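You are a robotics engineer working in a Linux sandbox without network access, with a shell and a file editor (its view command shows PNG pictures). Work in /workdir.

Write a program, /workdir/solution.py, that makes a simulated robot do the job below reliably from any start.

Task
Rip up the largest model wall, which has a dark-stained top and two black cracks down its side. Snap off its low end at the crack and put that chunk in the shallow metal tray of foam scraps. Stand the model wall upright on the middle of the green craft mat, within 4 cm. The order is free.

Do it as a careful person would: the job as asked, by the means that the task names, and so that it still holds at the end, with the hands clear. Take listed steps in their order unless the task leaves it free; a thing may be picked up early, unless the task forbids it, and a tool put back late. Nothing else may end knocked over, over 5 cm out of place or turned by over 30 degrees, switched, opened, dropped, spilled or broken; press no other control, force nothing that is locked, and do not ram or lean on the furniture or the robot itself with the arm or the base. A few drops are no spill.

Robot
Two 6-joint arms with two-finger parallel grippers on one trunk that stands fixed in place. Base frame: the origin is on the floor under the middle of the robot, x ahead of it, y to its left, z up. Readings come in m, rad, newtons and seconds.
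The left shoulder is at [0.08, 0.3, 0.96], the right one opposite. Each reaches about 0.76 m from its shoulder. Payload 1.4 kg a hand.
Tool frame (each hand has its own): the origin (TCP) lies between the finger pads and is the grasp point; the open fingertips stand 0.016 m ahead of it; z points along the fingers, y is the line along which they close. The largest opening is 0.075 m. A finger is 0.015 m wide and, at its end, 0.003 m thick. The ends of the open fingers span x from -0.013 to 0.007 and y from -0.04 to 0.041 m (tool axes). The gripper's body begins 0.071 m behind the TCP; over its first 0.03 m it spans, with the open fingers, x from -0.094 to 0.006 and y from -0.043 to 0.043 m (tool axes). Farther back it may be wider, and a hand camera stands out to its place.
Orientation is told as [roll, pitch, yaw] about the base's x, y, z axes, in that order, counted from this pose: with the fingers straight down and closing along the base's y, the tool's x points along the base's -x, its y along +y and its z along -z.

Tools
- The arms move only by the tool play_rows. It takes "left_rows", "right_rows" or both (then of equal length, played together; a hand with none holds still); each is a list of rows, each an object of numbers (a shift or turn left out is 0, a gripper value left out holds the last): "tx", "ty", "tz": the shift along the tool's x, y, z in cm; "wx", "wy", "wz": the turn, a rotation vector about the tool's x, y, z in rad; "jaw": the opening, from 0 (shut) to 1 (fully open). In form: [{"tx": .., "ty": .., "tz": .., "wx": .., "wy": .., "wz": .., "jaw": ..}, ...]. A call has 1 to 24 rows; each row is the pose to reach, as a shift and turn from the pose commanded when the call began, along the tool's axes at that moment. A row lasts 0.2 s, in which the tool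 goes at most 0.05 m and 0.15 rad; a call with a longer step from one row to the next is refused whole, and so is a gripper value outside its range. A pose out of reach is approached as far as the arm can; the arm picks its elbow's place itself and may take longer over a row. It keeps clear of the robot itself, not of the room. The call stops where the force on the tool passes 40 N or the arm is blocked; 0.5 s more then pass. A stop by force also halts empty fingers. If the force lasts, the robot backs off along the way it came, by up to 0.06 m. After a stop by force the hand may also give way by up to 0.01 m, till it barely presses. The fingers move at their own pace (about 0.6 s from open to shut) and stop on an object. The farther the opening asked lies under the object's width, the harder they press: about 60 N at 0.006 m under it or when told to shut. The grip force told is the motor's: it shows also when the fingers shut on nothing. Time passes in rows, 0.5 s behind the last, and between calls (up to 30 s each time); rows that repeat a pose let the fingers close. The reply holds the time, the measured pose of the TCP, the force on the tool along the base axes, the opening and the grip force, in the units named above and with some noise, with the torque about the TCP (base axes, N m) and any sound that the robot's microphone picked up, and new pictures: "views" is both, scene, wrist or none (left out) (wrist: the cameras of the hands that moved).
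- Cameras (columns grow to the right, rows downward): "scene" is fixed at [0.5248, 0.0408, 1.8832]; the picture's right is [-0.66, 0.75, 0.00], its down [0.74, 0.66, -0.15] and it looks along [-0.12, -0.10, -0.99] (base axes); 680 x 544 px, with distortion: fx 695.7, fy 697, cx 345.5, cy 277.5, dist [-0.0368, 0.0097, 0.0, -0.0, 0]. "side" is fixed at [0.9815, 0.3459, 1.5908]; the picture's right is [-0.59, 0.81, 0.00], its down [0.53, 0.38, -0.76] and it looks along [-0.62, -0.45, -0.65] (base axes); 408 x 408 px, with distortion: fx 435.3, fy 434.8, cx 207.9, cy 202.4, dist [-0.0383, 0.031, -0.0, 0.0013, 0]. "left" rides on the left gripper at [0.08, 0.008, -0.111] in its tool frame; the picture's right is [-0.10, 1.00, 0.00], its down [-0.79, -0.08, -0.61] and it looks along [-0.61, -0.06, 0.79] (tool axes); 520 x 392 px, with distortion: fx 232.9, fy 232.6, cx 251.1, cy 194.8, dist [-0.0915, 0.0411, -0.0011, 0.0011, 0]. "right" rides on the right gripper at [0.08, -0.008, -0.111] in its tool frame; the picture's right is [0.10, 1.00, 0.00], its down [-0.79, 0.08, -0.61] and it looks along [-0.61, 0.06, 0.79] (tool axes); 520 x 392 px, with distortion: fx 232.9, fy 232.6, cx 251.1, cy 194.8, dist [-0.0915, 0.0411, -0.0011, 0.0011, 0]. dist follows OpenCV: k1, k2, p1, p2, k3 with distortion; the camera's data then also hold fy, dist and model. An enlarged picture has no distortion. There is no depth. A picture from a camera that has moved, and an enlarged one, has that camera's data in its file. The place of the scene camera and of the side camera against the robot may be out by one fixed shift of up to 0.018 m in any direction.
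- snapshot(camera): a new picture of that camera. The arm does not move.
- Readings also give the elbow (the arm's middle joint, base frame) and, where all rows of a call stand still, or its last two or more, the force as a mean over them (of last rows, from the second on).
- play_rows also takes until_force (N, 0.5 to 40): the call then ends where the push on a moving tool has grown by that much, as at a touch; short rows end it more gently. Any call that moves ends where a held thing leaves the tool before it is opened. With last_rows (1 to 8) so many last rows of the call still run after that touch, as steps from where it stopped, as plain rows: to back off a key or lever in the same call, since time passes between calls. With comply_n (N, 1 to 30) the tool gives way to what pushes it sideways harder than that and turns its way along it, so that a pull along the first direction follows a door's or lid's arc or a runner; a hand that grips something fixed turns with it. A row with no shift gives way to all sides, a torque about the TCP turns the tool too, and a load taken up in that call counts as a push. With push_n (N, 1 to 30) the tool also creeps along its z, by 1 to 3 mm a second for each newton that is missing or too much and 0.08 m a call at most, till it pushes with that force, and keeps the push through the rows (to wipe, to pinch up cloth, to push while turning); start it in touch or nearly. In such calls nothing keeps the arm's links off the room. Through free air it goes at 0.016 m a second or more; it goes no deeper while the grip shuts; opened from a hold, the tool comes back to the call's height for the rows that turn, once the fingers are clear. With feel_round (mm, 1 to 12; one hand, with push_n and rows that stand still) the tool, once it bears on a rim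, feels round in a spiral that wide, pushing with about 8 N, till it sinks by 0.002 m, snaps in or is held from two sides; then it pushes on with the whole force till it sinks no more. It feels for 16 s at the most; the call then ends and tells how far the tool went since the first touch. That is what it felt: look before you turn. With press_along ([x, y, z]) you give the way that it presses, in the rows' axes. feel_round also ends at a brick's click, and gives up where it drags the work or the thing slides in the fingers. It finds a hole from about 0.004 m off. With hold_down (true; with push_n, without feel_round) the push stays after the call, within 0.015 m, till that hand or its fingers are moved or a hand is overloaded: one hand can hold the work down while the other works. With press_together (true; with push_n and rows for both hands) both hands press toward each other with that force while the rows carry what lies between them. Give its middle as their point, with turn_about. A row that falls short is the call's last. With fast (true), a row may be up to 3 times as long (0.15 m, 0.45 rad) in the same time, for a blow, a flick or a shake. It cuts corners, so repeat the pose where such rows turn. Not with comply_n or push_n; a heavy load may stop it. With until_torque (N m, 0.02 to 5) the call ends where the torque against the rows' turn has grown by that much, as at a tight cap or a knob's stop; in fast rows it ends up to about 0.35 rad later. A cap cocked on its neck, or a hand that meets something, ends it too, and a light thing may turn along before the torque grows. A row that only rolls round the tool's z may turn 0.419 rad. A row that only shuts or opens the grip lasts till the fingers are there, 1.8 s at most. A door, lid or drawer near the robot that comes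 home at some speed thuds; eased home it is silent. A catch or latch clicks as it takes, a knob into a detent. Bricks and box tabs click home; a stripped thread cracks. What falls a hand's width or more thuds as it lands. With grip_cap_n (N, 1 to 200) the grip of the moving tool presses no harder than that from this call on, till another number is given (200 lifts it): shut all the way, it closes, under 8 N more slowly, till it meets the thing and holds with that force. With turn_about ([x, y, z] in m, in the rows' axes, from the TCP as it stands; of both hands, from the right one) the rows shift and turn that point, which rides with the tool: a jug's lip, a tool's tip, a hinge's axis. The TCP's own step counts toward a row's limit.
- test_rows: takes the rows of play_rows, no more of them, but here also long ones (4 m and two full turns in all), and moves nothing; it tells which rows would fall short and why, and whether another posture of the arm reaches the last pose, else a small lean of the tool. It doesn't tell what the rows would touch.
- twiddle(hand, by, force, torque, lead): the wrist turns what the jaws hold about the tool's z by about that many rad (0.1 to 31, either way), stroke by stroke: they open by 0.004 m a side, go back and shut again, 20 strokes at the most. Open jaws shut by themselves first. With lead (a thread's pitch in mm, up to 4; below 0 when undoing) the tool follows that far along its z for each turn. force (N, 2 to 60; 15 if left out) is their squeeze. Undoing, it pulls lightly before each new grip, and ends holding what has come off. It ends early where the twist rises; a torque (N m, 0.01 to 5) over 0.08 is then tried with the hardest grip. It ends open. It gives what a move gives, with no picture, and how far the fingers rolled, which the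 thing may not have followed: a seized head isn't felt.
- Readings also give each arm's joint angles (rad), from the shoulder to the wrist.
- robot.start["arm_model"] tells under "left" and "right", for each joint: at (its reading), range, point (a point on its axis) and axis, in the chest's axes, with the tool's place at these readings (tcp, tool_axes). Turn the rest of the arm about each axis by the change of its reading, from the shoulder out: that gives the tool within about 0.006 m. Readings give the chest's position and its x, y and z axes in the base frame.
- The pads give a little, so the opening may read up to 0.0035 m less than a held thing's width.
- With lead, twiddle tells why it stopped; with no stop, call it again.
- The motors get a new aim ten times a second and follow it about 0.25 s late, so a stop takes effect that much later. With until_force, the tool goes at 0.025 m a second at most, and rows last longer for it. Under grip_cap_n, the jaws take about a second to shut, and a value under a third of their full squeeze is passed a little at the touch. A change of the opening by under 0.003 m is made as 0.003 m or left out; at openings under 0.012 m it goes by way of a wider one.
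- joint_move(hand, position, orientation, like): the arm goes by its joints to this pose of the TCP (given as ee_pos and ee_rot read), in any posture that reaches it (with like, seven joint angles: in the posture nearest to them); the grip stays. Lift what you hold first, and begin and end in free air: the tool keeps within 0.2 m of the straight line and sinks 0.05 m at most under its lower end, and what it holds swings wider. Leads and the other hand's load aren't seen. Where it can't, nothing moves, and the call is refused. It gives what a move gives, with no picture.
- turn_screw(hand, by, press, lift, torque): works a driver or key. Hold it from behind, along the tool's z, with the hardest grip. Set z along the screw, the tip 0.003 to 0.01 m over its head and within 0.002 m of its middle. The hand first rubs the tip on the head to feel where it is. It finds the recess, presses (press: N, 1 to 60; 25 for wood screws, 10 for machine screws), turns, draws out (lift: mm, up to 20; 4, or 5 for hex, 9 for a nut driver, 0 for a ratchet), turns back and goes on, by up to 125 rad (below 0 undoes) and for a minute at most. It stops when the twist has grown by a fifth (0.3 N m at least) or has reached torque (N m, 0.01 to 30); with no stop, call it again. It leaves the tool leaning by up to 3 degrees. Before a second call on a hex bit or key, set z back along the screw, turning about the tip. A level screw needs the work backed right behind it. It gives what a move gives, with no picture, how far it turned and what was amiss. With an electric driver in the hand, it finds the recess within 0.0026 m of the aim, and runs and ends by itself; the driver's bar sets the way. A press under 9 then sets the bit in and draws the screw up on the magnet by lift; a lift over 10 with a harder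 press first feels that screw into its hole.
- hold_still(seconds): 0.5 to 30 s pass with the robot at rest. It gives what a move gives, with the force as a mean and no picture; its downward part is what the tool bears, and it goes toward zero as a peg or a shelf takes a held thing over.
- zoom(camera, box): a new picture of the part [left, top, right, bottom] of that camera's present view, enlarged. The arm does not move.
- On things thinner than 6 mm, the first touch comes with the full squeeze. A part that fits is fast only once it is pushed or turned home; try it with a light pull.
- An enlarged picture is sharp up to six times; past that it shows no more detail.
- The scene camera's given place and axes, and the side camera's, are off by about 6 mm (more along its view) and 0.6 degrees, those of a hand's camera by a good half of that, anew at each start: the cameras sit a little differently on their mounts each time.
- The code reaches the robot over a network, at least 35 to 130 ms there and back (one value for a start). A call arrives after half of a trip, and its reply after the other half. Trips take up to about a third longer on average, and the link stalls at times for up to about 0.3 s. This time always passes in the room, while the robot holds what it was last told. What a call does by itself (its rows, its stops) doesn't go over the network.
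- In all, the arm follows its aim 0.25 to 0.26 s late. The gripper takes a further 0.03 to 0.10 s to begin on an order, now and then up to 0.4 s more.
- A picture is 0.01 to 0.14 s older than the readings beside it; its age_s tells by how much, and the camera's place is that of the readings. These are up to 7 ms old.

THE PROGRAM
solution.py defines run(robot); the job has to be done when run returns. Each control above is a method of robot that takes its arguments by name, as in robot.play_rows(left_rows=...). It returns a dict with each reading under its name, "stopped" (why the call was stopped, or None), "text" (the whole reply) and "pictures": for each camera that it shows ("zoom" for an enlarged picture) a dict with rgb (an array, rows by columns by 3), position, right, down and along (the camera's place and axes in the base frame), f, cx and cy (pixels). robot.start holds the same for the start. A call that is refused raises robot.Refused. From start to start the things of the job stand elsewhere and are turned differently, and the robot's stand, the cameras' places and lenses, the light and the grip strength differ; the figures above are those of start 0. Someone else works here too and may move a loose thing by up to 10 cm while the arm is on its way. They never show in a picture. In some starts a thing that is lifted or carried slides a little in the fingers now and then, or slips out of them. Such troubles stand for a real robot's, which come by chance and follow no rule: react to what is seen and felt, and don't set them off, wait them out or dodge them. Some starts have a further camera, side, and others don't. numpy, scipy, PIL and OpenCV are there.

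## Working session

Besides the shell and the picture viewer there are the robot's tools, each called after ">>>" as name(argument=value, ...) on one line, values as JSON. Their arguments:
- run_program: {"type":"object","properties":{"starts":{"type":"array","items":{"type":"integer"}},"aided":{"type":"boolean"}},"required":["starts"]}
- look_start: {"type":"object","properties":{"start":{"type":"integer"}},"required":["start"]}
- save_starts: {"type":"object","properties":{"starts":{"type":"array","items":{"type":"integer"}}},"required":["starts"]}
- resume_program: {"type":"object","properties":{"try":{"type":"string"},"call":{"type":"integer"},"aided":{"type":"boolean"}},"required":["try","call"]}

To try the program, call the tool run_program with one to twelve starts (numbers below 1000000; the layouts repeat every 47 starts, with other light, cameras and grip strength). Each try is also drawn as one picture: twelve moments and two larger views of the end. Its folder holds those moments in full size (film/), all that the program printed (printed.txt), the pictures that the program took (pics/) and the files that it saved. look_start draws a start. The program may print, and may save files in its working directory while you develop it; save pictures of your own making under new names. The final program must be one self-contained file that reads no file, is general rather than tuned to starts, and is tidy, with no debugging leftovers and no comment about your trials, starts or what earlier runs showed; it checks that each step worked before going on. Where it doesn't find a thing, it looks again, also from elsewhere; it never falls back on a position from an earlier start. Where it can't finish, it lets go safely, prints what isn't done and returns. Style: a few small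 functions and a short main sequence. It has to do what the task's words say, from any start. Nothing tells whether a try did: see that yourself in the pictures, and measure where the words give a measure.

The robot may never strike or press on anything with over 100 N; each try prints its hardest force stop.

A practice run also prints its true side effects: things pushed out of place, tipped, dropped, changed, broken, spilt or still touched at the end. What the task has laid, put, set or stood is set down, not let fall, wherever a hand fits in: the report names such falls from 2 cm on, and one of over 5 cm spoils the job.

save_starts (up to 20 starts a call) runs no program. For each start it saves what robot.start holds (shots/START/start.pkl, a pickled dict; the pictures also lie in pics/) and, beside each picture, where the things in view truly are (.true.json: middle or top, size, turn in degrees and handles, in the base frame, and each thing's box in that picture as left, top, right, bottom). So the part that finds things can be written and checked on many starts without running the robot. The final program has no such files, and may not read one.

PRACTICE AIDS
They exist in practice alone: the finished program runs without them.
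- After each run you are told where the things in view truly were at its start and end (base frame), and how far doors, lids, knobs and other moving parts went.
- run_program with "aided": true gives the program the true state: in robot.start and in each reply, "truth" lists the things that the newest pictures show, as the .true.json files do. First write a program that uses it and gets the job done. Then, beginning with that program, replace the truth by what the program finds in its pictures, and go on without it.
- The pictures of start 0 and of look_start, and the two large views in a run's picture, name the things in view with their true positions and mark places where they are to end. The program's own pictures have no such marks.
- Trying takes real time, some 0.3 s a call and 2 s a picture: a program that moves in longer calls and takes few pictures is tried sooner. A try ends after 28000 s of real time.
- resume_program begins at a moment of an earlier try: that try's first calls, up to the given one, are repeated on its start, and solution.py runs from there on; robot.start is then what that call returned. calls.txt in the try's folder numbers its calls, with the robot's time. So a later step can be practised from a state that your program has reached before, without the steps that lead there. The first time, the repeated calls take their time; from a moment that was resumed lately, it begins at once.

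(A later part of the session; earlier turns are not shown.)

```bash
cd /workdir; mkdir -p dev; cat > dev/summ.py <<'E'
import json,pickle,glob,os
for s in range(60):
    if not os.path.exists(f'shots/{s}/start.pkl'): continue
    st=pickle.load(open(f'shots/{s}/start.pkl','rb'))
    T={}
    for c in ['left','right','side','scene']:
        f=f'shots/{s}/pics/000_{c}.true.json'
        if os.path.exists(f):
            for t in json.load(open(f))['things']: T[t['name']]=t
    def g(n):
        t=T.get(n)
        if not t: return n+' ???'
        return f"{t.get('centre',t.get('top'))} {t['size']} y{t['yaw']} t{t.get('tilt')}"
    print(s,list(st['pictures']), st['pictures']['scene']['position'], st['pictures']['scene']['rgb'].shape, st['pictures']['scene']['f'], st['chest position'], st['right_ee_pos'])
    print('   wall',g('model wall'),'end',g('cracked wall end'))
    print('   tray',g('scrap tray'),'mat',g('middle of the craft mat'))
E
python3 dev/summ.py
```

```text
0 ['scene', 'right', 'left', 'side'] [0.5248 0.0408 1.8832] (544, 680, 3) 695.7 [0.0002, -0.0001, 0.9602] [0.3059, -0.3016, 0.8844]
   wall [0.521, -0.131, 0.896] [0.122, 0.037, 0.064] y-20.0 t4 end [0.461, -0.107, 0.881] [0.014, 0.037, 0.034] y-20.0 t4
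   tray [0.518, 0.143, 0.871] [0.12, 0.085, 0.022] y83.0 t0 mat [0.612, -0.254, 0.863] [0.11, 0.11] y90.0 tNone
1 ['scene', 'right', 'left', 'side'] [0.165  0.0365 1.7974] (544, 680, 3) 702.7 [-0.0001, 0.0001, 0.9599] [0.3979, -0.2972, 0.8855]
   wall [0.575, -0.128, 0.895] [0.122, 0.037, 0.064] y-105.0 t0 end [0.592, -0.066, 0.88] [0.014, 0.037, 0.034] y-105.0 t0
   tray [0.488, 0.176, 0.871] [0.12, 0.085, 0.022] y7.0 t0 mat [0.612, -0.204, 0.863] [0.11, 0.11] y90.0 tNone
2 ['scene', 'right', 'left', 'side'] [0.198  0.0805 1.8087] (544, 680, 3) 593.6 [0.0003, 0.0001, 0.9601] [0.3024, -0.2998, 0.8843]
   wall [0.561, -0.178, 0.896] [0.122, 0.037, 0.064] y-85.0 t1 end [0.556, -0.114, 0.883] [0.014, 0.037, 0.034] y-85.0 t1
   tray [0.533, 0.123, 0.871] [0.12, 0.085, 0.022] y-9.0 t0 mat [0.612, -0.254, 0.863] [0.11, 0.11] y90.0 tNone
3 ['scene', 'right', 'left', 'side'] [ 0.2737 -0.0663  1.9104] (544, 680, 3) 592.1 [-0.0001, 0.0002, 0.96] [0.3994, -0.3009, 0.8859]
   wall [0.512, -0.144, 0.896] [0.122, 0.037, 0.064] y-8.0 t4 end [0.448, -0.134, 0.882] [0.014, 0.037, 0.034] y-8.0 t4
   tray [0.485, 0.156, 0.871] [0.12, 0.085, 0.022] y-179.0 t0 mat [0.562, -0.254, 0.863] [0.11, 0.11] y90.0 tNone
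4 ['scene', 'right', 'left', 'side'] [ 0.3622 -0.1612  1.8077] (544, 680, 3) 677.3 [-0.0001, 0.0001, 0.96] [0.3968, -0.2994, 0.8852]
   wall [0.537, -0.117, 0.895] [0.122, 0.037, 0.064] y-164.0 t0 end [0.599, -0.099, 0.88] [0.014, 0.037, 0.034] y-164.0 t0
   tray [0.49, 0.201, 0.871] [0.12, 0.085, 0.022] y-22.0 t0 mat [0.562, -0.204, 0.863] [0.11, 0.11] y90.0 tNone
5 ['scene', 'right', 'left', 'side'] [ 0.1993 -0.1402  1.8154] (544, 680, 3) 626.0 [-0.0002, 0.0, 0.9599] [0.3958, -0.3003, 0.885]
   wall [0.431, -0.001, 0.895] [0.122, 0.037, 0.064] y3.0 t0 end [0.367, -0.004, 0.88] [0.014, 0.037, 0.034] y3.0 t0
   tray [0.52, 0.23, 0.871] [0.12, 0.085, 0.022] y180.0 t0 mat [0.612, -0.154, 0.863] [0.11, 0.11] y90.0 tNone
6 ['scene', 'right', 'left', 'side'] [ 0.3635 -0.1655  1.8379] (544, 680, 3) 641.9 [0.0001, 0.0, 0.9599] [0.3971, -0.301, 0.8853]
   wall [0.369, -0.035, 0.895] [0.122, 0.037, 0.064] y170.0 t0 end [0.432, -0.046, 0.88] [0.014, 0.037, 0.034] y170.0 t0
   tray [0.474, 0.175, 0.871] [0.12, 0.085, 0.022] y-11.0 t0 mat [0.562, -0.204, 0.863] [0.11, 0.11] y90.0 tNone
7 ['scene', 'right', 'left', 'side'] [ 0.5461 -0.279   1.8154] (544, 680, 3) 577.7 [-0.0001, 0.0001, 0.9601] [0.3974, -0.3025, 0.8832]
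   wall [0.544, -0.125, 0.895] [0.122, 0.037, 0.064] y-168.0 t0 end [0.607, -0.113, 0.88] [0.014, 0.037, 0.034] y-168.0 t0
   tray [0.585, 0.242, 0.871] [0.12, 0.085, 0.022] y6.0 t0 mat [0.662, -0.154, 0.863] [0.11, 0.11] y90.0 tNone
8 ['scene', 'right', 'left', 'side'] [0.5953 0.0518 1.8462] (544, 680, 3) 702.7 [0.0, -0.0002, 0.9601] [0.3959, -0.3017, 0.8842]
   wall [0.543, -0.067, 0.895] [0.122, 0.037, 0.064] y-77.0 t0 end [0.528, -0.005, 0.88] [0.014, 0.037, 0.034] y-77.0 t0
   tray [0.523, 0.24, 0.871] [0.12, 0.085, 0.022] y-75.0 t0 mat [0.662, -0.154, 0.863] [0.11, 0.11] y90.0 tNone
9 ['scene', 'right', 'left', 'side'] [ 0.578  -0.1148  1.8296] (544, 680, 3) 550.4 [0.0001, 0.0002, 0.96] [0.3974, -0.2966, 0.8854]
   wall [0.503, -0.102, 0.895] [0.122, 0.037, 0.064] y166.0 t0 end [0.565, -0.118, 0.88] [0.014, 0.037, 0.034] y166.0 t0
   tray [0.566, 0.191, 0.871] [0.12, 0.085, 0.022] y167.0 t0 mat [0.612, -0.204, 0.863] [0.11, 0.11] y90.0 tNone
10 ['scene', 'right', 'left', 'side'] [ 0.2533 -0.1883  1.7863] (544, 680, 3) 639.9 [0.0, 0.0001, 0.9601] [0.3978, -0.3003, 0.884]
   wall [0.585, -0.083, 0.895] [0.122, 0.037, 0.064] y10.0 t0 end [0.522, -0.094, 0.88] [0.014, 0.037, 0.034] y10.0 t0
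   tray [0.609, 0.253, 0.871] [0.12, 0.085, 0.022] y-87.0 t0 mat [0.662, -0.154, 0.863] [0.11, 0.11] y90.0 tNone
11 ['scene', 'right', 'left', 'side'] [0.3909 0.2122 1.819 ] (544, 680, 3) 597.5 [0.0001, 0.0001, 0.96] [0.3975, -0.3031, 0.8855]
   wall [0.629, -0.146, 0.895] [0.122, 0.037, 0.064] y-60.0 t0 end [0.597, -0.09, 0.88] [0.014, 0.037, 0.034] y-60.0 t0
   tray [0.546, 0.197, 0.871] [0.12, 0.085, 0.022] y-178.0 t0 mat [0.612, -0.204, 0.863] [0.11, 0.11] y90.0 tNone
12 ['scene', 'right', 'left', 'side'] [ 0.2379 -0.1367  1.8577] (544, 680, 3) 669.4 [0.0001, 0.0, 0.96] [0.3988, -0.3032, 0.8857]
   wall [0.422, -0.055, 0.895] [0.122, 0.037, 0.064] y3.0 t0 end [0.358, -0.058, 0.88] [0.014, 0.037, 0.034] y3.0 t0
   tray [0.482, 0.19, 0.871] [0.12, 0.085, 0.022] y35.0 t0 mat [0.612, -0.204, 0.863] [0.11, 0.11] y90.0 tNone
13 ['scene', 'right', 'left', 'side'] [ 0.3126 -0.1526  1.7918] (544, 680, 3) 577.4 [0.0001, -0.0002, 0.9601] [0.3983, -0.3034, 0.8856]
   wall [0.55, -0.122, 0.895] [0.122, 0.037, 0.064] y-138.0 t0 end [0.598, -0.078, 0.88] [0.014, 0.037, 0.034] y-138.0 t0
   tray [0.517, 0.207, 0.871] [0.12, 0.085, 0.022] y11.0 t0 mat [0.562, -0.204, 0.863] [0.11, 0.11] y90.0 tNone
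14 ['scene', 'right', 'left', 'side'] [ 0.5611 -0.1933  1.8379] (544, 680, 3) 562.9 [0.0, -0.0, 0.96] [0.3058, -0.3015, 0.884]
   wall [0.62, -0.204, 0.895] [0.122, 0.037, 0.064] y-159.0 t0 end [0.68, -0.181, 0.88] [0.014, 0.037, 0.034] y-159.0 t0
   tray [0.584, 0.128, 0.871] [0.12, 0.085, 0.022] y8.0 t0 mat [0.612, -0.254, 0.863] [0.11, 0.11] y90.0 tNone
15 ['scene', 'right', 'left', 'side'] [ 0.3648 -0.3199  1.777 ] (544, 680, 3) 619.5 [0.0001, 0.0, 0.9599] [0.3984, -0.3031, 0.8856]
   wall [0.461, -0.164, 0.895] [0.122, 0.037, 0.064] y6.0 t0 end [0.397, -0.17, 0.88] [0.014, 0.037, 0.034] y6.0 t0
   tray [0.47, 0.18, 0.871] [0.12, 0.085, 0.022] y180.0 t0 mat [0.562, -0.204, 0.863] [0.11, 0.11] y90.0 tNone
16 ['scene', 'right', 'left', 'side'] [0.2398 0.0055 1.8197] (544, 680, 3) 702.7 [0.0002, -0.0, 0.9598] [0.3938, -0.2992, 0.8838]
   wall [0.627, -0.094, 0.895] [0.122, 0.037, 0.064] y-168.0 t0 end [0.69, -0.08, 0.88] [0.014, 0.037, 0.034] y-168.0 t0
   tray [0.583, 0.178, 0.871] [0.12, 0.085, 0.022] y-3.0 t0 mat [0.662, -0.204, 0.863] [0.11, 0.11] y90.0 tNone
17 ['scene', 'right', 'left', 'side'] [0.2806 0.1843 1.8165] (544, 680, 3) 633.8 [0.0, 0.0002, 0.9599] [0.3971, -0.3008, 0.8846]
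   wall [0.682, -0.142, 0.895] [0.122, 0.037, 0.064] y10.0 t0 end [0.619, -0.153, 0.88] [0.014, 0.037, 0.034] y10.0 t0
   tray [0.593, 0.141, 0.871] [0.12, 0.085, 0.022] y16.0 t0 mat [0.662, -0.254, 0.863] [0.11, 0.11] y90.0 tNone
18 ['scene', 'right', 'left', 'side'] [0.5785 0.2297 1.8077] (544, 680, 3) 680.6 [-0.0, 0.0002, 0.9598] [0.3994, -0.3007, 0.886]
   wall [0.508, -0.16, 0.895] [0.122, 0.037, 0.064] y-60.0 t0 end [0.476, -0.104, 0.88] [0.014, 0.037, 0.034] y-60.0 t0
   tray [0.553, 0.2, 0.871] [0.12, 0.085, 0.022] y-82.0 t0 mat [0.612, -0.204, 0.863] [0.11, 0.11] y90.0 tNone
19 ['scene', 'right', 'left', 'side'] [ 0.4329 -0.2402  1.8279] (544, 680, 3) 702.7 [-0.0001, -0.0001, 0.9601] [0.3985, -0.3029, 0.8844]
   wall [0.56, -0.155, 0.895] [0.122, 0.037, 0.064] y-100.0 t0 end [0.571, -0.092, 0.88] [0.014, 0.037, 0.034] y-100.0 t0
   tray [0.59, 0.193, 0.871] [0.12, 0.085, 0.022] y-81.0 t0 mat [0.662, -0.204, 0.863] [0.11, 0.11] y90.0 tNone
20 ['scene', 'right', 'left', 'side'] [0.2828 0.0918 1.8293] (544, 680, 3) 612.8 [0.0, 0.0, 0.9602] [0.3969, -0.2995, 0.8842]
   wall [0.655, -0.055, 0.895] [0.122, 0.037, 0.064] y163.0 t0 end [0.716, -0.074, 0.88] [0.014, 0.037, 0.034] y163.0 t0
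   tray [0.57, 0.23, 0.871] [0.12, 0.085, 0.022] y180.0 t0 mat [0.662, -0.154, 0.863] [0.11, 0.11] y90.0 tNone
21 ['scene', 'right', 'left', 'side'] [ 0.2957 -0.1871  1.8002] (544, 680, 3) 702.7 [-0.0, -0.0001, 0.9601] [0.394, -0.2997, 0.8858]
   wall [0.501, -0.086, 0.895] [0.122, 0.037, 0.064] y-14.0 t0 end [0.439, -0.07, 0.88] [0.014, 0.037, 0.034] y-14.0 t0
   tray [0.41, 0.243, 0.871] [0.12, 0.085, 0.022] y161.0 t0 mat [0.562, -0.154, 0.863] [0.11, 0.11] y90.0 tNone
22 ['scene', 'right', 'left', 'side'] [0.2222 0.0628 2.2085] (544, 680, 3) 702.7 [0.0, -0.0, 0.9601] [0.3963, -0.3026, 0.8842]
   wall [0.522, -0.148, 0.895] [0.122, 0.037, 0.064] y71.0 t0 end [0.501, -0.209, 0.88] [0.014, 0.037, 0.034] y71.0 t0
   tray [0.547, 0.146, 0.871] [0.12, 0.085, 0.022] y-173.0 t0 mat [0.662, -0.254, 0.863] [0.11, 0.11] y90.0 tNone
23 ['scene', 'right', 'left', 'side'] [0.1628 0.0615 1.7868] (544, 680, 3) 627.4 [0.0001, 0.0, 0.9599] [0.4005, -0.2996, 0.8868]
   wall [0.621, -0.129, 0.895] [0.122, 0.037, 0.064] y-123.0 t0 end [0.656, -0.075, 0.88] [0.014, 0.037, 0.034] y-123.0 t0
   tray [0.495, 0.212, 0.871] [0.12, 0.085, 0.022] y177.0 t0 mat [0.612, -0.204, 0.863] [0.11, 0.11] y90.0 tNone
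24 ['scene', 'right', 'left', 'side'] [ 0.2757 -0.0479  1.825 ] (544, 680, 3) 654.8 [0.0, -0.0001, 0.9601] [0.3972, -0.303, 0.8841]
   wall [0.54, -0.119, 0.895] [0.122, 0.037, 0.064] y-121.0 t0 end [0.573, -0.064, 0.88] [0.014, 0.037, 0.034] y-121.0 t0
   tray [0.599, 0.257, 0.871] [0.12, 0.085, 0.022] y-93.0 t0 mat [0.662, -0.154, 0.863] [0.11, 0.11] y90.0 tNone
25 ['scene', 'right', 'left', 'side'] [ 0.4366 -0.2829  1.8021] (544, 680, 3) 553.2 [-0.0, 0.0001, 0.96] [0.3978, -0.2995, 0.8857]
   wall [0.454, -0.144, 0.895] [0.122, 0.037, 0.064] y-38.0 t0 end [0.403, -0.105, 0.88] [0.014, 0.037, 0.034] y-38.0 t0
   tray [0.481, 0.216, 0.871] [0.12, 0.085, 0.022] y5.0 t0 mat [0.562, -0.204, 0.863] [0.11, 0.11] y90.0 tNone
26 ['scene', 'right', 'left', 'side'] [ 0.3053 -0.1541  1.7993] (544, 680, 3) 558.1 [-0.0, -0.0, 0.9599] [0.3981, -0.3011, 0.8852]
   wall [0.493, -0.059, 0.895] [0.122, 0.037, 0.064] y124.0 t0 end [0.529, -0.113, 0.88] [0.014, 0.037, 0.034] y124.0 t0
   tray [0.445, 0.232, 0.871] [0.12, 0.085, 0.022] y171.0 t0 mat [0.562, -0.154, 0.863] [0.11, 0.11] y90.0 tNone
27 ['scene', 'right', 'left', 'side'] [ 0.3718 -0.2734  1.76  ] (544, 680, 3) 630.7 [-0.0003, -0.0001, 0.9603] [0.3983, -0.2996, 0.8857]
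   wall [0.574, -0.111, 0.895] [0.122, 0.037, 0.064] y-110.0 t0 end [0.596, -0.051, 0.88] [0.014, 0.037, 0.034] y-110.0 t0
   tray [0.469, 0.24, 0.871] [0.12, 0.085, 0.022] y13.0 t0 mat [0.562, -0.154, 0.863] [0.11, 0.11] y90.0 tNone
28 ['scene', 'right', 'left', 'side'] [ 0.1098 -0.0714  1.8278] (544, 680, 3) 702.7 [-0.0001, -0.0002, 0.96] [0.3076, -0.2996, 0.8846]
   wall [0.458, -0.141, 0.895] [0.122, 0.037, 0.064] y-80.0 t0 end [0.447, -0.078, 0.88] [0.014, 0.037, 0.034] y-80.0 t0
   tray [0.443, 0.142, 0.871] [0.12, 0.085, 0.022] y-76.0 t0 mat [0.612, -0.254, 0.863] [0.11, 0.11] y90.0 tNone
29 ['scene', 'right', 'left', 'side'] [ 0.458  -0.2575  1.7726] (544, 680, 3) 569.3 [0.0, 0.0001, 0.9599] [0.3973, -0.2994, 0.8855]
   wall [0.5, -0.081, 0.895] [0.122, 0.037, 0.064] y-169.0 t0 end [0.563, -0.07, 0.88] [0.014, 0.037, 0.034] y-169.0 t0
   tray [0.456, 0.246, 0.871] [0.12, 0.085, 0.022] y172.0 t0 mat [0.562, -0.154, 0.863] [0.11, 0.11] y90.0 tNone
30 ['scene', 'right', 'left', 'side'] [ 0.5124 -0.0644  1.7922] (544, 680, 3) 611.6 [0.0001, 0.0, 0.9598] [0.3981, -0.3009, 0.8856]
   wall [0.542, -0.115, 0.895] [0.122, 0.037, 0.064] y-99.0 t0 end [0.551, -0.052, 0.88] [0.014, 0.037, 0.034] y-99.0 t0
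   tray [0.512, 0.236, 0.871] [0.12, 0.085, 0.022] y7.0 t0 mat [0.562, -0.154, 0.863] [0.11, 0.11] y90.0 tNone
31 ['scene', 'right', 'left', 'side'] [0.2448 0.0522 1.8461] (544, 680, 3) 606.7 [0.0002, -0.0001, 0.9599] [0.397, -0.2992, 0.8843]
   wall [0.518, -0.046, 0.897] [0.122, 0.037, 0.064] y10.0 t1 end [0.455, -0.057, 0.88] [0.014, 0.037, 0.034] y10.0 t1
   tray [0.485, 0.191, 0.871] [0.12, 0.085, 0.022] y82.0 t0 mat [0.662, -0.204, 0.863] [0.11, 0.11] y90.0 tNone
32 ['scene', 'right', 'left', 'side'] [0.2293 0.0552 1.8109] (544, 680, 3) 676.0 [-0.0, 0.0001, 0.9603] [0.3969, -0.2997, 0.884]
   wall [0.54, -0.062, 0.895] [0.122, 0.037, 0.064] y118.0 t0 end [0.57, -0.119, 0.88] [0.014, 0.037, 0.034] y118.0 t0
   tray [0.592, 0.207, 0.871] [0.12, 0.085, 0.022] y-92.0 t0 mat [0.662, -0.204, 0.863] [0.11, 0.11] y90.0 tNone
33 ['scene', 'right', 'left', 'side'] [ 0.3414 -0.299   1.7682] (544, 680, 3) 658.9 [-0.0001, 0.0002, 0.96] [0.3964, -0.3034, 0.8871]
   wall [0.525, -0.041, 0.896] [0.122, 0.037, 0.064] y1.0 t4 end [0.461, -0.041, 0.882] [0.014, 0.037, 0.034] y1.0 t4
   tray [0.405, 0.258, 0.871] [0.12, 0.085, 0.022] y-174.0 t0 mat [0.562, -0.154, 0.863] [0.11, 0.11] y90.0 tNone
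34 ['scene', 'right', 'left', 'side'] [0.3498 0.2691 1.8065] (544, 680, 3) 656.1 [0.0, 0.0001, 0.96] [0.3969, -0.3028, 0.8854]
   wall [0.488, -0.121, 0.895] [0.122, 0.037, 0.064] y-121.0 t0 end [0.521, -0.066, 0.88] [0.014, 0.037, 0.034] y-121.0 t0
   tray [0.455, 0.198, 0.871] [0.12, 0.085, 0.022] y19.0 t0 mat [0.612, -0.204, 0.863] [0.11, 0.11] y90.0 tNone
35 ['scene', 'right', 'left', 'side'] [ 0.4305 -0.2415  1.7836] (544, 680, 3) 585.9 [0.0001, -0.0001, 0.96] [0.3973, -0.2998, 0.8853]
   wall [0.484, -0.126, 0.895] [0.122, 0.037, 0.064] y-172.0 t0 end [0.547, -0.118, 0.88] [0.014, 0.037, 0.034] y-172.0 t0
   tray [0.562, 0.197, 0.871] [0.12, 0.085, 0.022] y89.0 t0 mat [0.562, -0.204, 0.863] [0.11, 0.11] y90.0 tNone
36 ['scene', 'right', 'left', 'side'] [ 0.2946 -0.0629  1.829 ] (544, 680, 3) 677.8 [-0.0001, 0.0, 0.96] [0.3982, -0.3021, 0.8856]
   wall [0.641, -0.097, 0.895] [0.122, 0.037, 0.064] y-109.0 t0 end [0.663, -0.036, 0.88] [0.014, 0.037, 0.034] y-109.0 t0
   tray [0.549, 0.236, 0.871] [0.12, 0.085, 0.022] y-176.0 t0 mat [0.612, -0.154, 0.863] [0.11, 0.11] y90.0 tNone
37 ['scene', 'right', 'left', 'side'] [ 0.2416 -0.0525  1.8053] (544, 680, 3) 702.7 [0.0, -0.0001, 0.9601] [0.3986, -0.2999, 0.8854]
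   wall [0.565, -0.077, 0.895] [0.122, 0.037, 0.064] y179.0 t0 end [0.629, -0.079, 0.88] [0.014, 0.037, 0.034] y179.0 t0
   tray [0.543, 0.233, 0.871] [0.12, 0.085, 0.022] y-16.0 t0 mat [0.612, -0.154, 0.863] [0.11, 0.11] y90.0 tNone
38 ['scene', 'right', 'left', 'side'] [ 0.5957 -0.2556  1.8099] (544, 680, 3) 508.2 [0.0001, -0.0, 0.9599] [0.3956, -0.2998, 0.8841]
   wall [0.652, -0.13, 0.895] [0.122, 0.037, 0.064] y19.0 t0 end [0.591, -0.152, 0.88] [0.014, 0.037, 0.034] y19.0 t0
   tray [0.523, 0.19, 0.871] [0.12, 0.085, 0.022] y22.0 t0 mat [0.662, -0.204, 0.863] [0.11, 0.11] y90.0 tNone
39 ['scene', 'right', 'left', 'side'] [0.4214 0.1717 1.8233] (544, 680, 3) 645.7 [0.0, -0.0001, 0.9599] [0.3978, -0.3013, 0.8861]
   wall [0.537, -0.154, 0.895] [0.122, 0.037, 0.064] y-166.0 t0 end [0.599, -0.138, 0.88] [0.014, 0.037, 0.034] y-166.0 t0
   tray [0.511, 0.202, 0.871] [0.12, 0.085, 0.022] y164.0 t0 mat [0.612, -0.204, 0.863] [0.11, 0.11] y90.0 tNone
40 ['scene', 'right', 'left', 'side'] [0.4109 0.2233 1.8062] (544, 680, 3) 607.4 [-0.0, 0.0001, 0.96] [0.3978, -0.3012, 0.8856]
   wall [0.636, -0.17, 0.895] [0.122, 0.037, 0.064] y-94.0 t0 end [0.64, -0.106, 0.88] [0.014, 0.037, 0.034] y-94.0 t0
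   tray [0.536, 0.197, 0.871] [0.12, 0.085, 0.022] y-168.0 t0 mat [0.612, -0.204, 0.863] [0.11, 0.11] y90.0 tNone
41 ['scene', 'right', 'left', 'side'] [ 0.2703 -0.2051  1.7949] (544, 680, 3) 682.7 [-0.0, 0.0001, 0.9601] [0.3986, -0.2996, 0.8856]
   wall [0.453, -0.1, 0.895] [0.122, 0.037, 0.064] y-150.0 t0 end [0.509, -0.068, 0.88] [0.014, 0.037, 0.034] y-150.0 t0
   tray [0.403, 0.242, 0.871] [0.12, 0.085, 0.022] y-27.0 t0 mat [0.562, -0.154, 0.863] [0.11, 0.11] y90.0 tNone
42 ['scene', 'right', 'left', 'side'] [0.1961 0.1635 1.795 ] (544, 680, 3) 566.2 [0.0002, -0.0001, 0.9601] [0.3991, -0.303, 0.8859]
   wall [0.492, -0.13, 0.895] [0.122, 0.037, 0.064] y-111.0 t0 end [0.516, -0.07, 0.88] [0.014, 0.037, 0.034] y-111.0 t0
   tray [0.478, 0.21, 0.871] [0.12, 0.085, 0.022] y1.0 t0 mat [0.612, -0.204, 0.863] [0.11, 0.11] y90.0 tNone
43 ['scene', 'right', 'left', 'side'] [ 0.5907 -0.0202  1.85  ] (544, 680, 3) 651.7 [-0.0001, 0.0001, 0.9599] [0.3999, -0.3011, 0.8875]
   wall [0.604, -0.119, 0.895] [0.122, 0.037, 0.064] y154.0 t0 end [0.662, -0.147, 0.88] [0.014, 0.037, 0.034] y154.0 t0
   tray [0.565, 0.189, 0.871] [0.12, 0.085, 0.022] y152.0 t0 mat [0.612, -0.204, 0.863] [0.11, 0.11] y90.0 tNone
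44 ['scene', 'right', 'left', 'side'] [ 0.4574 -0.1333  1.9185] (544, 680, 3) 474.4 [-0.0, -0.0, 0.96] [0.3982, -0.3009, 0.8858]
   wall [0.515, -0.214, 0.895] [0.122, 0.037, 0.064] y-80.0 t0 end [0.504, -0.151, 0.88] [0.014, 0.037, 0.034] y-80.0 t0
   tray [0.447, 0.161, 0.871] [0.12, 0.085, 0.022] y179.0 t0 mat [0.562, -0.254, 0.863] [0.11, 0.11] y90.0 tNone
45 ['scene', 'right', 'left', 'side'] [ 0.6774 -0.1579  1.7763] (544, 680, 3) 515.2 [0.0001, -0.0001, 0.9602] [0.3999, -0.2994, 0.8857]
   wall [0.455, 0.01, 0.896] [0.122, 0.037, 0.064] y-166.0 t1 end [0.518, 0.026, 0.883] [0.014, 0.037, 0.034] y-166.0 t1
   tray [0.474, 0.219, 0.871] [0.12, 0.085, 0.022] y-175.0 t0 mat [0.612, -0.154, 0.863] [0.11, 0.11] y90.0 tNone
46 ['scene', 'right', 'left', 'side'] [2.175e-01 1.700e-03 1.807e+00] (544, 680, 3) 702.7 [-0.0001, 0.0, 0.96] [0.3997, -0.3006, 0.8862]
   wall [0.621, -0.147, 0.895] [0.122, 0.037, 0.064] y15.0 t0 end [0.559, -0.164, 0.88] [0.014, 0.037, 0.034] y15.0 t0
   tray [0.558, 0.181, 0.871] [0.12, 0.085, 0.022] y163.0 t0 mat [0.612, -0.204, 0.863] [0.11, 0.11] y90.0 tNone
47 ['scene', 'right', 'left', 'side'] [ 0.1567 -0.1364  1.8279] (544, 680, 3) 702.7 [0.0, 0.0001, 0.9601] [0.3056, -0.2988, 0.8842]
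   wall [0.521, -0.131, 0.896] [0.122, 0.037, 0.064] y-20.0 t4 end [0.461, -0.107, 0.881] [0.014, 0.037, 0.034] y-20.0 t4
   tray [0.518, 0.143, 0.871] [0.12, 0.085, 0.022] y83.0 t0 mat [0.612, -0.254, 0.863] [0.11, 0.11] y90.0 tNone
48 ['scene', 'right', 'left', 'side'] [0.3744 0.0781 1.8414] (544, 680, 3) 537.9 [-0.0, -0.0, 0.9598] [0.3981, -0.301, 0.8862]
   wall [0.575, -0.128, 0.895] [0.122, 0.037, 0.064] y-105.0 t0 end [0.592, -0.066, 0.88] [0.014, 0.037, 0.034] y-105.0 t0
   tray [0.488, 0.176, 0.871] [0.12, 0.085, 0.022] y7.0 t0 mat [0.612, -0.204, 0.863] [0.11, 0.11] y90.0 tNone
49 ['scene', 'right', 'left', 'side'] [ 0.2337 -0.1459  1.8144] (544, 680, 3) 693.6 [-0.0001, 0.0001, 0.96] [0.3025, -0.3001, 0.8845]
   wall [0.561, -0.178, 0.896] [0.122, 0.037, 0.064] y-85.0 t1 end [0.556, -0.114, 0.883] [0.014, 0.037, 0.034] y-85.0 t1
   tray [0.533, 0.123, 0.871] [0.12, 0.085, 0.022] y-9.0 t0 mat [0.612, -0.254, 0.863] [0.11, 0.11] y90.0 tNone
50 ['scene', 'right', 'left', 'side'] [0.171  0.0051 1.8963] (544, 680, 3) 576.8 [0.0001, 0.0001, 0.9599] [0.3996, -0.3029, 0.8856]
   wall [0.512, -0.144, 0.896] [0.122, 0.037, 0.064] y-8.0 t4 end [0.448, -0.134, 0.882] [0.014, 0.037, 0.034] y-8.0 t4
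   tray [0.485, 0.156, 0.871] [0.12, 0.085, 0.022] y-179.0 t0 mat [0.562, -0.254, 0.863] [0.11, 0.11] y90.0 tNone
51 ['scene', 'right', 'left', 'side'] [ 0.2854 -0.1308  1.8022] (544, 680, 3) 702.7 [-0.0001, 0.0001, 0.9599] [0.397, -0.2991, 0.8852]
   wall [0.537, -0.117, 0.895] [0.122, 0.037, 0.064] y-164.0 t0 end [0.599, -0.099, 0.88] [0.014, 0.037, 0.034] y-164.0 t0
   tray [0.49, 0.201, 0.871] [0.12, 0.085, 0.022] y-22.0 t0 mat [0.562, -0.204, 0.863] [0.11, 0.11] y90.0 tNone
52 ['scene', 'right', 'left', 'side'] [0.1763 0.157  1.8063] (544, 680, 3) 617.7 [-0.0002, -0.0001, 0.96] [0.3945, -0.3005, 0.8859]
   wall [0.431, -0.001, 0.895] [0.122, 0.037, 0.064] y3.0 t0 end [0.367, -0.004, 0.88] [0.014, 0.037, 0.034] y3.0 t0
   tray [0.52, 0.23, 0.871] [0.12, 0.085, 0.022] y180.0 t0 mat [0.612, -0.154, 0.863] [0.11, 0.11] y90.0 tNone
53 ['scene', 'right', 'left', 'side'] [ 0.41   -0.2255  1.8251] (544, 680, 3) 561.9 [0.0, -0.0001, 0.9601] [0.3977, -0.2998, 0.8858]
   wall [0.369, -0.035, 0.895] [0.122, 0.037, 0.064] y170.0 t0 end [0.432, -0.046, 0.88] [0.014, 0.037, 0.034] y170.0 t0
   tray [0.474, 0.175, 0.871] [0.12, 0.085, 0.022] y-11.0 t0 mat [0.562, -0.204, 0.863] [0.11, 0.11] y90.0 tNone
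54 ['scene', 'right', 'left', 'side'] [0.1181 0.0898 2.147 ] (544, 680, 3) 702.7 [-0.0001, 0.0001, 0.9601] [0.3975, -0.3026, 0.8835]
   wall [0.544, -0.125, 0.895] [0.122, 0.037, 0.064] y-168.0 t0 end [0.607, -0.113, 0.88] [0.014, 0.037, 0.034] y-168.0 t0
   tray [0.585, 0.242, 0.871] [0.12, 0.085, 0.022] y6.0 t0 mat [0.662, -0.154, 0.863] [0.11, 0.11] y90.0 tNone
55 ['scene', 'right', 'left', 'side'] [ 0.5337 -0.1914  1.8317] (544, 680, 3) 554.8 [0.0001, -0.0002, 0.9601] [0.396, -0.3017, 0.8842]
   wall [0.543, -0.067, 0.895] [0.122, 0.037, 0.064] y-77.0 t0 end [0.528, -0.005, 0.88] [0.014, 0.037, 0.034] y-77.0 t0
   tray [0.523, 0.24, 0.871] [0.12, 0.085, 0.022] y-75.0 t0 mat [0.662, -0.154, 0.863] [0.11, 0.11] y90.0 tNone
56 ['scene', 'right', 'left', 'side'] [0.6092 0.242  1.7926] (544, 680, 3) 702.7 [-0.0002, -0.0001, 0.96] [0.3976, -0.3001, 0.8859]
   wall [0.503, -0.102, 0.895] [0.122, 0.037, 0.064] y166.0 t0 end [0.565, -0.118, 0.88] [0.014, 0.037, 0.034] y166.0 t0
   tray [0.566, 0.191, 0.871] [0.12, 0.085, 0.022] y167.0 t0 mat [0.612, -0.204, 0.863] [0.11, 0.11] y90.0 tNone
57 ['scene', 'right', 'left', 'side'] [ 0.467  -0.1699  1.8324] (544, 680, 3) 636.3 [0.0002, -0.0001, 0.96] [0.398, -0.2997, 0.8842]
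   wall [0.585, -0.083, 0.895] [0.122, 0.037, 0.064] y10.0 t0 end [0.522, -0.094, 0.88] [0.014, 0.037, 0.034] y10.0 t0
   tray [0.609, 0.253, 0.871] [0.12, 0.085, 0.022] y-87.0 t0 mat [0.662, -0.154, 0.863] [0.11, 0.11] y90.0 tNone
58 ['scene', 'right', 'left', 'side'] [0.2361 0.0704 1.8076] (544, 680, 3) 691.6 [0.0, -0.0002, 0.9603] [0.3977, -0.2964, 0.8855]
   wall [0.629, -0.146, 0.895] [0.122, 0.037, 0.064] y-60.0 t0 end [0.597, -0.09, 0.88] [0.014, 0.037, 0.034] y-60.0 t0
   tray [0.546, 0.197, 0.871] [0.12, 0.085, 0.022] y-178.0 t0 mat [0.612, -0.204, 0.863] [0.11, 0.11] y90.0 tNone
59 ['scene', 'right', 'left', 'side'] [ 0.381  -0.0628  1.8807] (544, 680, 3) 702.7 [0.0001, 0.0, 0.9601] [0.3985, -0.2996, 0.8853]
   wall [0.422, -0.055, 0.895] [0.122, 0.037, 0.064] y3.0 t0 end [0.358, -0.058, 0.88] [0.014, 0.037, 0.034] y3.0 t0
   tray [0.482, 0.19, 0.871] [0.12, 0.085, 0.022] y35.0 t0 mat [0.612, -0.204, 0.863] [0.11, 0.11] y90.0 tNone
```

View /workdir/shots/0/pics/000_scene.png

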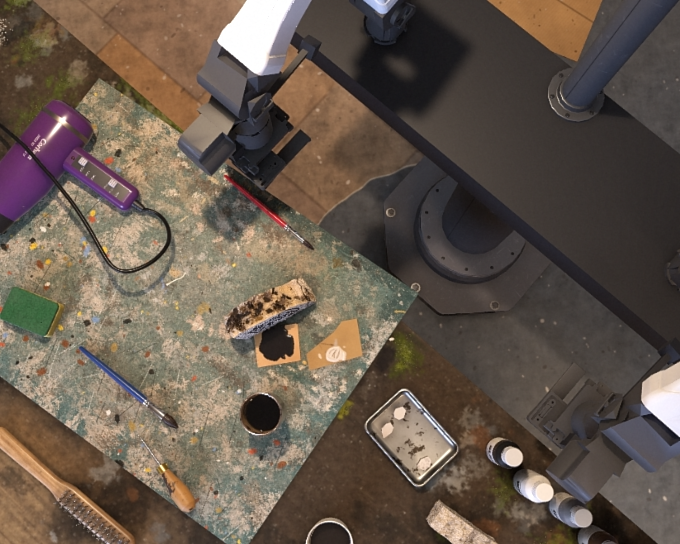

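```bash
cd /workdir; cat > dev/sheet.py <<'E'
import pickle,sys,numpy as np,cv2
def sheet(ims,cols,fn):
    h=max(i.shape[0] for i in ims); w=max(i.shape[1] for i in ims)
    rows=(len(ims)+cols-1)//cols
    S=np.zeros((rows*h,cols*w,3),np.uint8)
    for k,i in enumerate(ims):
        S[(k//cols)*h:(k//cols)*h+i.shape[0],(k%cols)*w:(k%cols)*w+i.shape[1]]=i
    cv2.imwrite(fn,S[:,:,::-1])
if __name__=='__main__':
    for b in range(0,48,6):
        ims=[]
        for s in range(b,b+6):
            st=pickle.load(open(f'shots/{s}/start.pkl','rb'))
            im=st['pictures']['scene']['rgb'].copy()
            cv2.putText(im,str(s),(5,25),0,0.9,(255,255,0),2)
            ims.append(im)
        sheet(ims,3,f'dev/sheet{b//6}.png')
E
python3 dev/sheet.py
```

```text
(no output)
```

View /workdir/dev/sheet0.png

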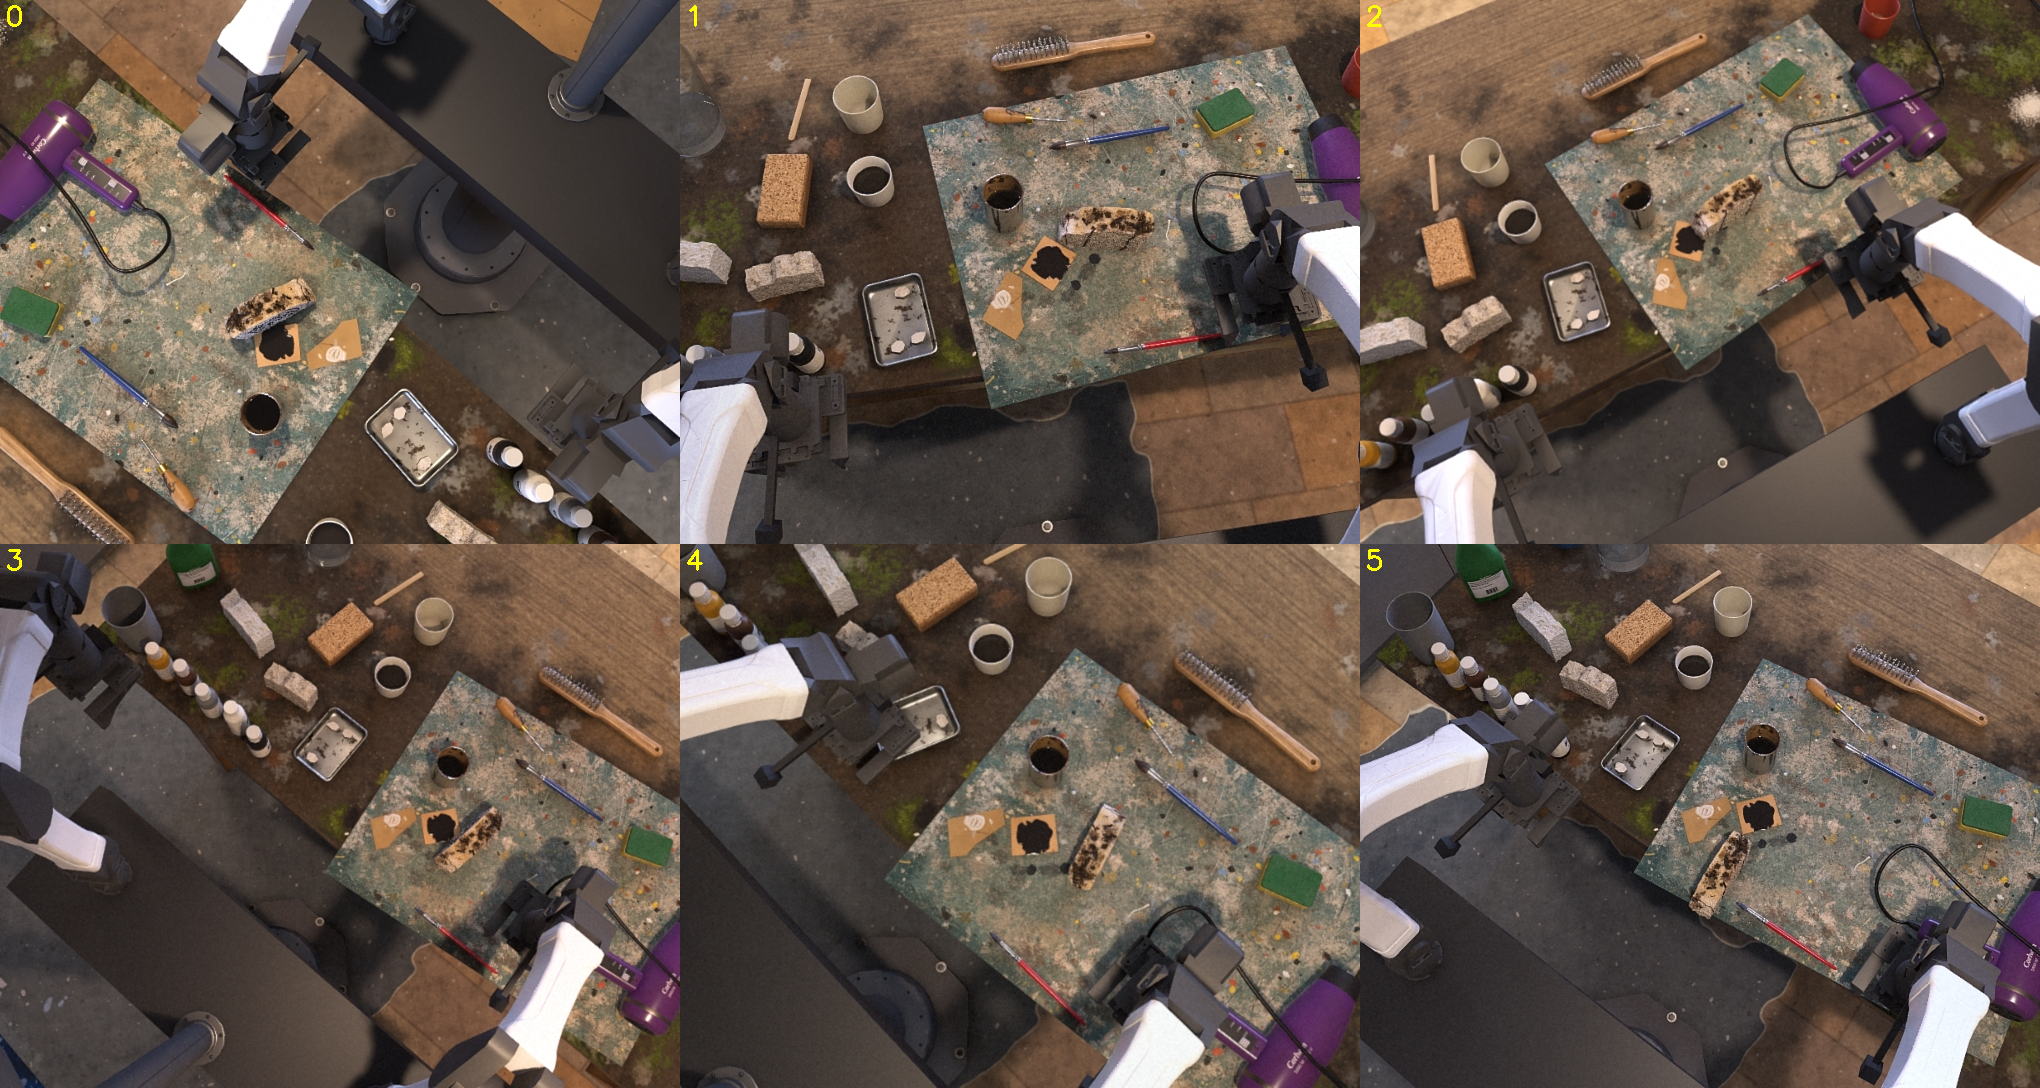

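View /workdir/dev/sheet1.png

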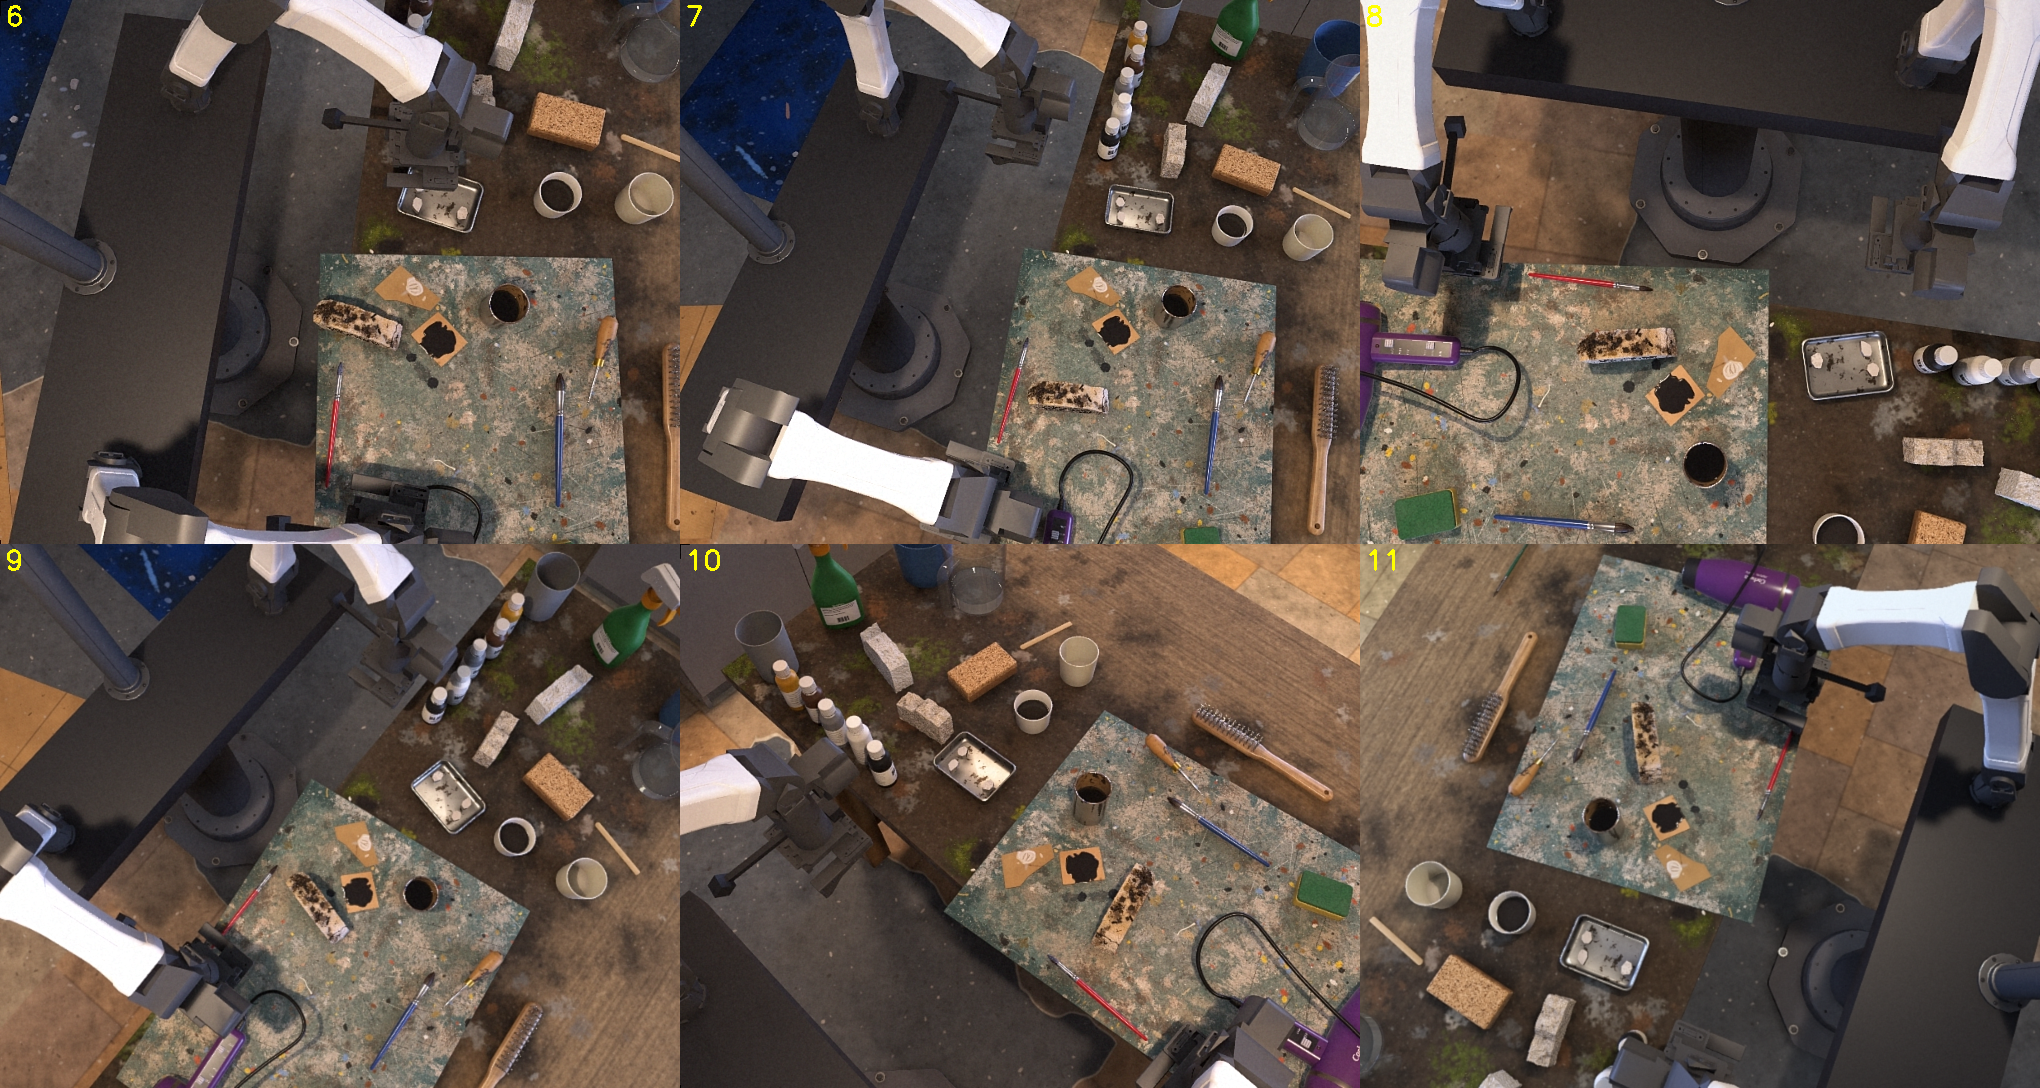

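```bash
cd /workdir; python3 - <<'E'
import json,glob,collections
names=collections.defaultdict(list)
for s in range(47):
    T={}
    for c in ['left','right','side','scene']:
        for t in json.load(open(f'shots/{s}/pics/000_{c}.true.json'))['things']: T[t['name']]=t
    m=T['middle of the craft mat']['top']
    for n,t in T.items():
        p=t.get('centre',t.get('top'))
        names[n].append((round(p[0]-m[0],3),round(p[1]-m[1],3),p[2],t['yaw']))
import numpy as np
for n,v in names.items():
    v=np.array(v); print(n,len(v),v.min(0),v.max(0))
E
```

```text
Traceback (most recent call last):
  File "<stdin>", line 10, in <module>
KeyError: 'yaw'
```

```bash
cd /workdir; python3 - <<'E'
import json,glob,collections
names=collections.defaultdict(list)
for s in range(47):
    T={}
    for c in ['left','right','side','scene']:
        for t in json.load(open(f'shots/{s}/pics/000_{c}.true.json'))['things']: T[t['name']]=t
    m=T['middle of the craft mat']['top']
    for n,t in T.items():
        p=t.get('centre',t.get('top'))
        if p is None: print(t); continue
        names[n].append((round(p[0]-m[0],3),round(p[1]-m[1],3),p[2],t.get('yaw',0)))
import numpy as np
for n,v in names.items():
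    v=np.array(v); print(n,len(v),v.min(0),v.max(0))
E
cat > solution.py <<'E'
import numpy as np
def run(robot):
    T={t['name']:t for t in (robot.start['truth'] if isinstance(robot.start['truth'],list) else robot.start['truth']['things'])}
    print(robot.start['truth'])
    w=np.array(T['model wall']['centre'])
    for cam in ['scene','side']:
        p=robot.start['pictures'][cam]
        d=w-p['position']
        u=p['cx']+p['f']*(d@p['right'])/(d@p['along']); v=p['cy']+p['f']*(d@p['down'])/(d@p['along'])
        h=p['f']*0.1/(d@p['along'])
        r=robot.zoom(camera=cam,box=[int(u-h),int(v-h),int(u+h),int(v+h)])
        print(r['text']); print({k:(v.shape if k=='rgb' else v) for k,v in r['pictures']['zoom'].items()})
E
```

```text
cracked wall end 47 [-2.54e-01  3.40e-02  8.80e-01 -1.72e+02] [6.80e-02 1.80e-01 8.83e-01 1.79e+02]
scrap tray 47 [-1.77e-01  3.73e-01  8.71e-01 -1.79e+02] [  0.      0.42    0.871 180.   ]
model wall 47 [-1.93e-01  2.90e-02  8.95e-01 -1.72e+02] [2.90e-02 1.69e-01 8.97e-01 1.79e+02]
middle of the craft mat 47 [ 0.     0.     0.863 90.   ] [ 0.     0.     0.863 90.   ]
red paint brush 47 [-2.03e-01  2.20e-02  8.67e-01  9.00e+01] [-2.01e-01  2.20e-02  8.67e-01  9.10e+01]
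black paint bottle 45 [-0.162  0.504  0.909 65.   ] [-0.162  0.504  0.909 65.   ]
white paint bottle 45 [-0.154  0.562  0.909 77.   ] [-0.154  0.562  0.909 77.   ]
grey paint bottle 36 [-0.162  0.62   0.909 89.   ] [-0.162  0.62   0.909 89.   ]
lid 47 [-0.162  0.562  0.953 77.   ] [ -0.154   0.736   0.953 113.   ]
umber paint bottle 27 [ -0.154   0.678   0.909 101.   ] [ -0.154   0.678   0.909 101.   ]
ochre paint bottle 7 [ -0.162   0.736   0.909 113.   ] [ -0.162   0.736   0.909 113.   ]
foam offcut 42 [  -0.182    0.286    0.861 -177.   ] [1.10e-02 4.42e-01 8.69e-01 1.78e+02]
dryer speed switch 33 [-0.075 -0.222  0.91   0.   ] [-0.075 -0.222  0.91   0.   ]
craft mat 21 [ 0.     0.     0.861 90.   ] [ 0.     0.     0.861 90.   ]
dryer heat switch 33 [-0.081 -0.17   0.902  0.   ] [-0.081 -0.17   0.902  0.   ]
square palette 2 [-6.40e-02  1.66e-01  8.64e-01  9.00e+01] [-6.40e-02  1.66e-01  8.64e-01  9.00e+01]
small model wall 7 [-4.20e-02  5.34e-01  8.89e-01 -8.40e+01] [-4.20e-02  5.34e-01  8.89e-01 -8.40e+01]
hair dryer 17 [-0.025 -0.215  0.9    6.   ] [-0.025 -0.215  0.9    6.   ]
long palette 7 [-0.119  0.238  0.864 90.   ] [-0.119  0.238  0.864 90.   ]
```

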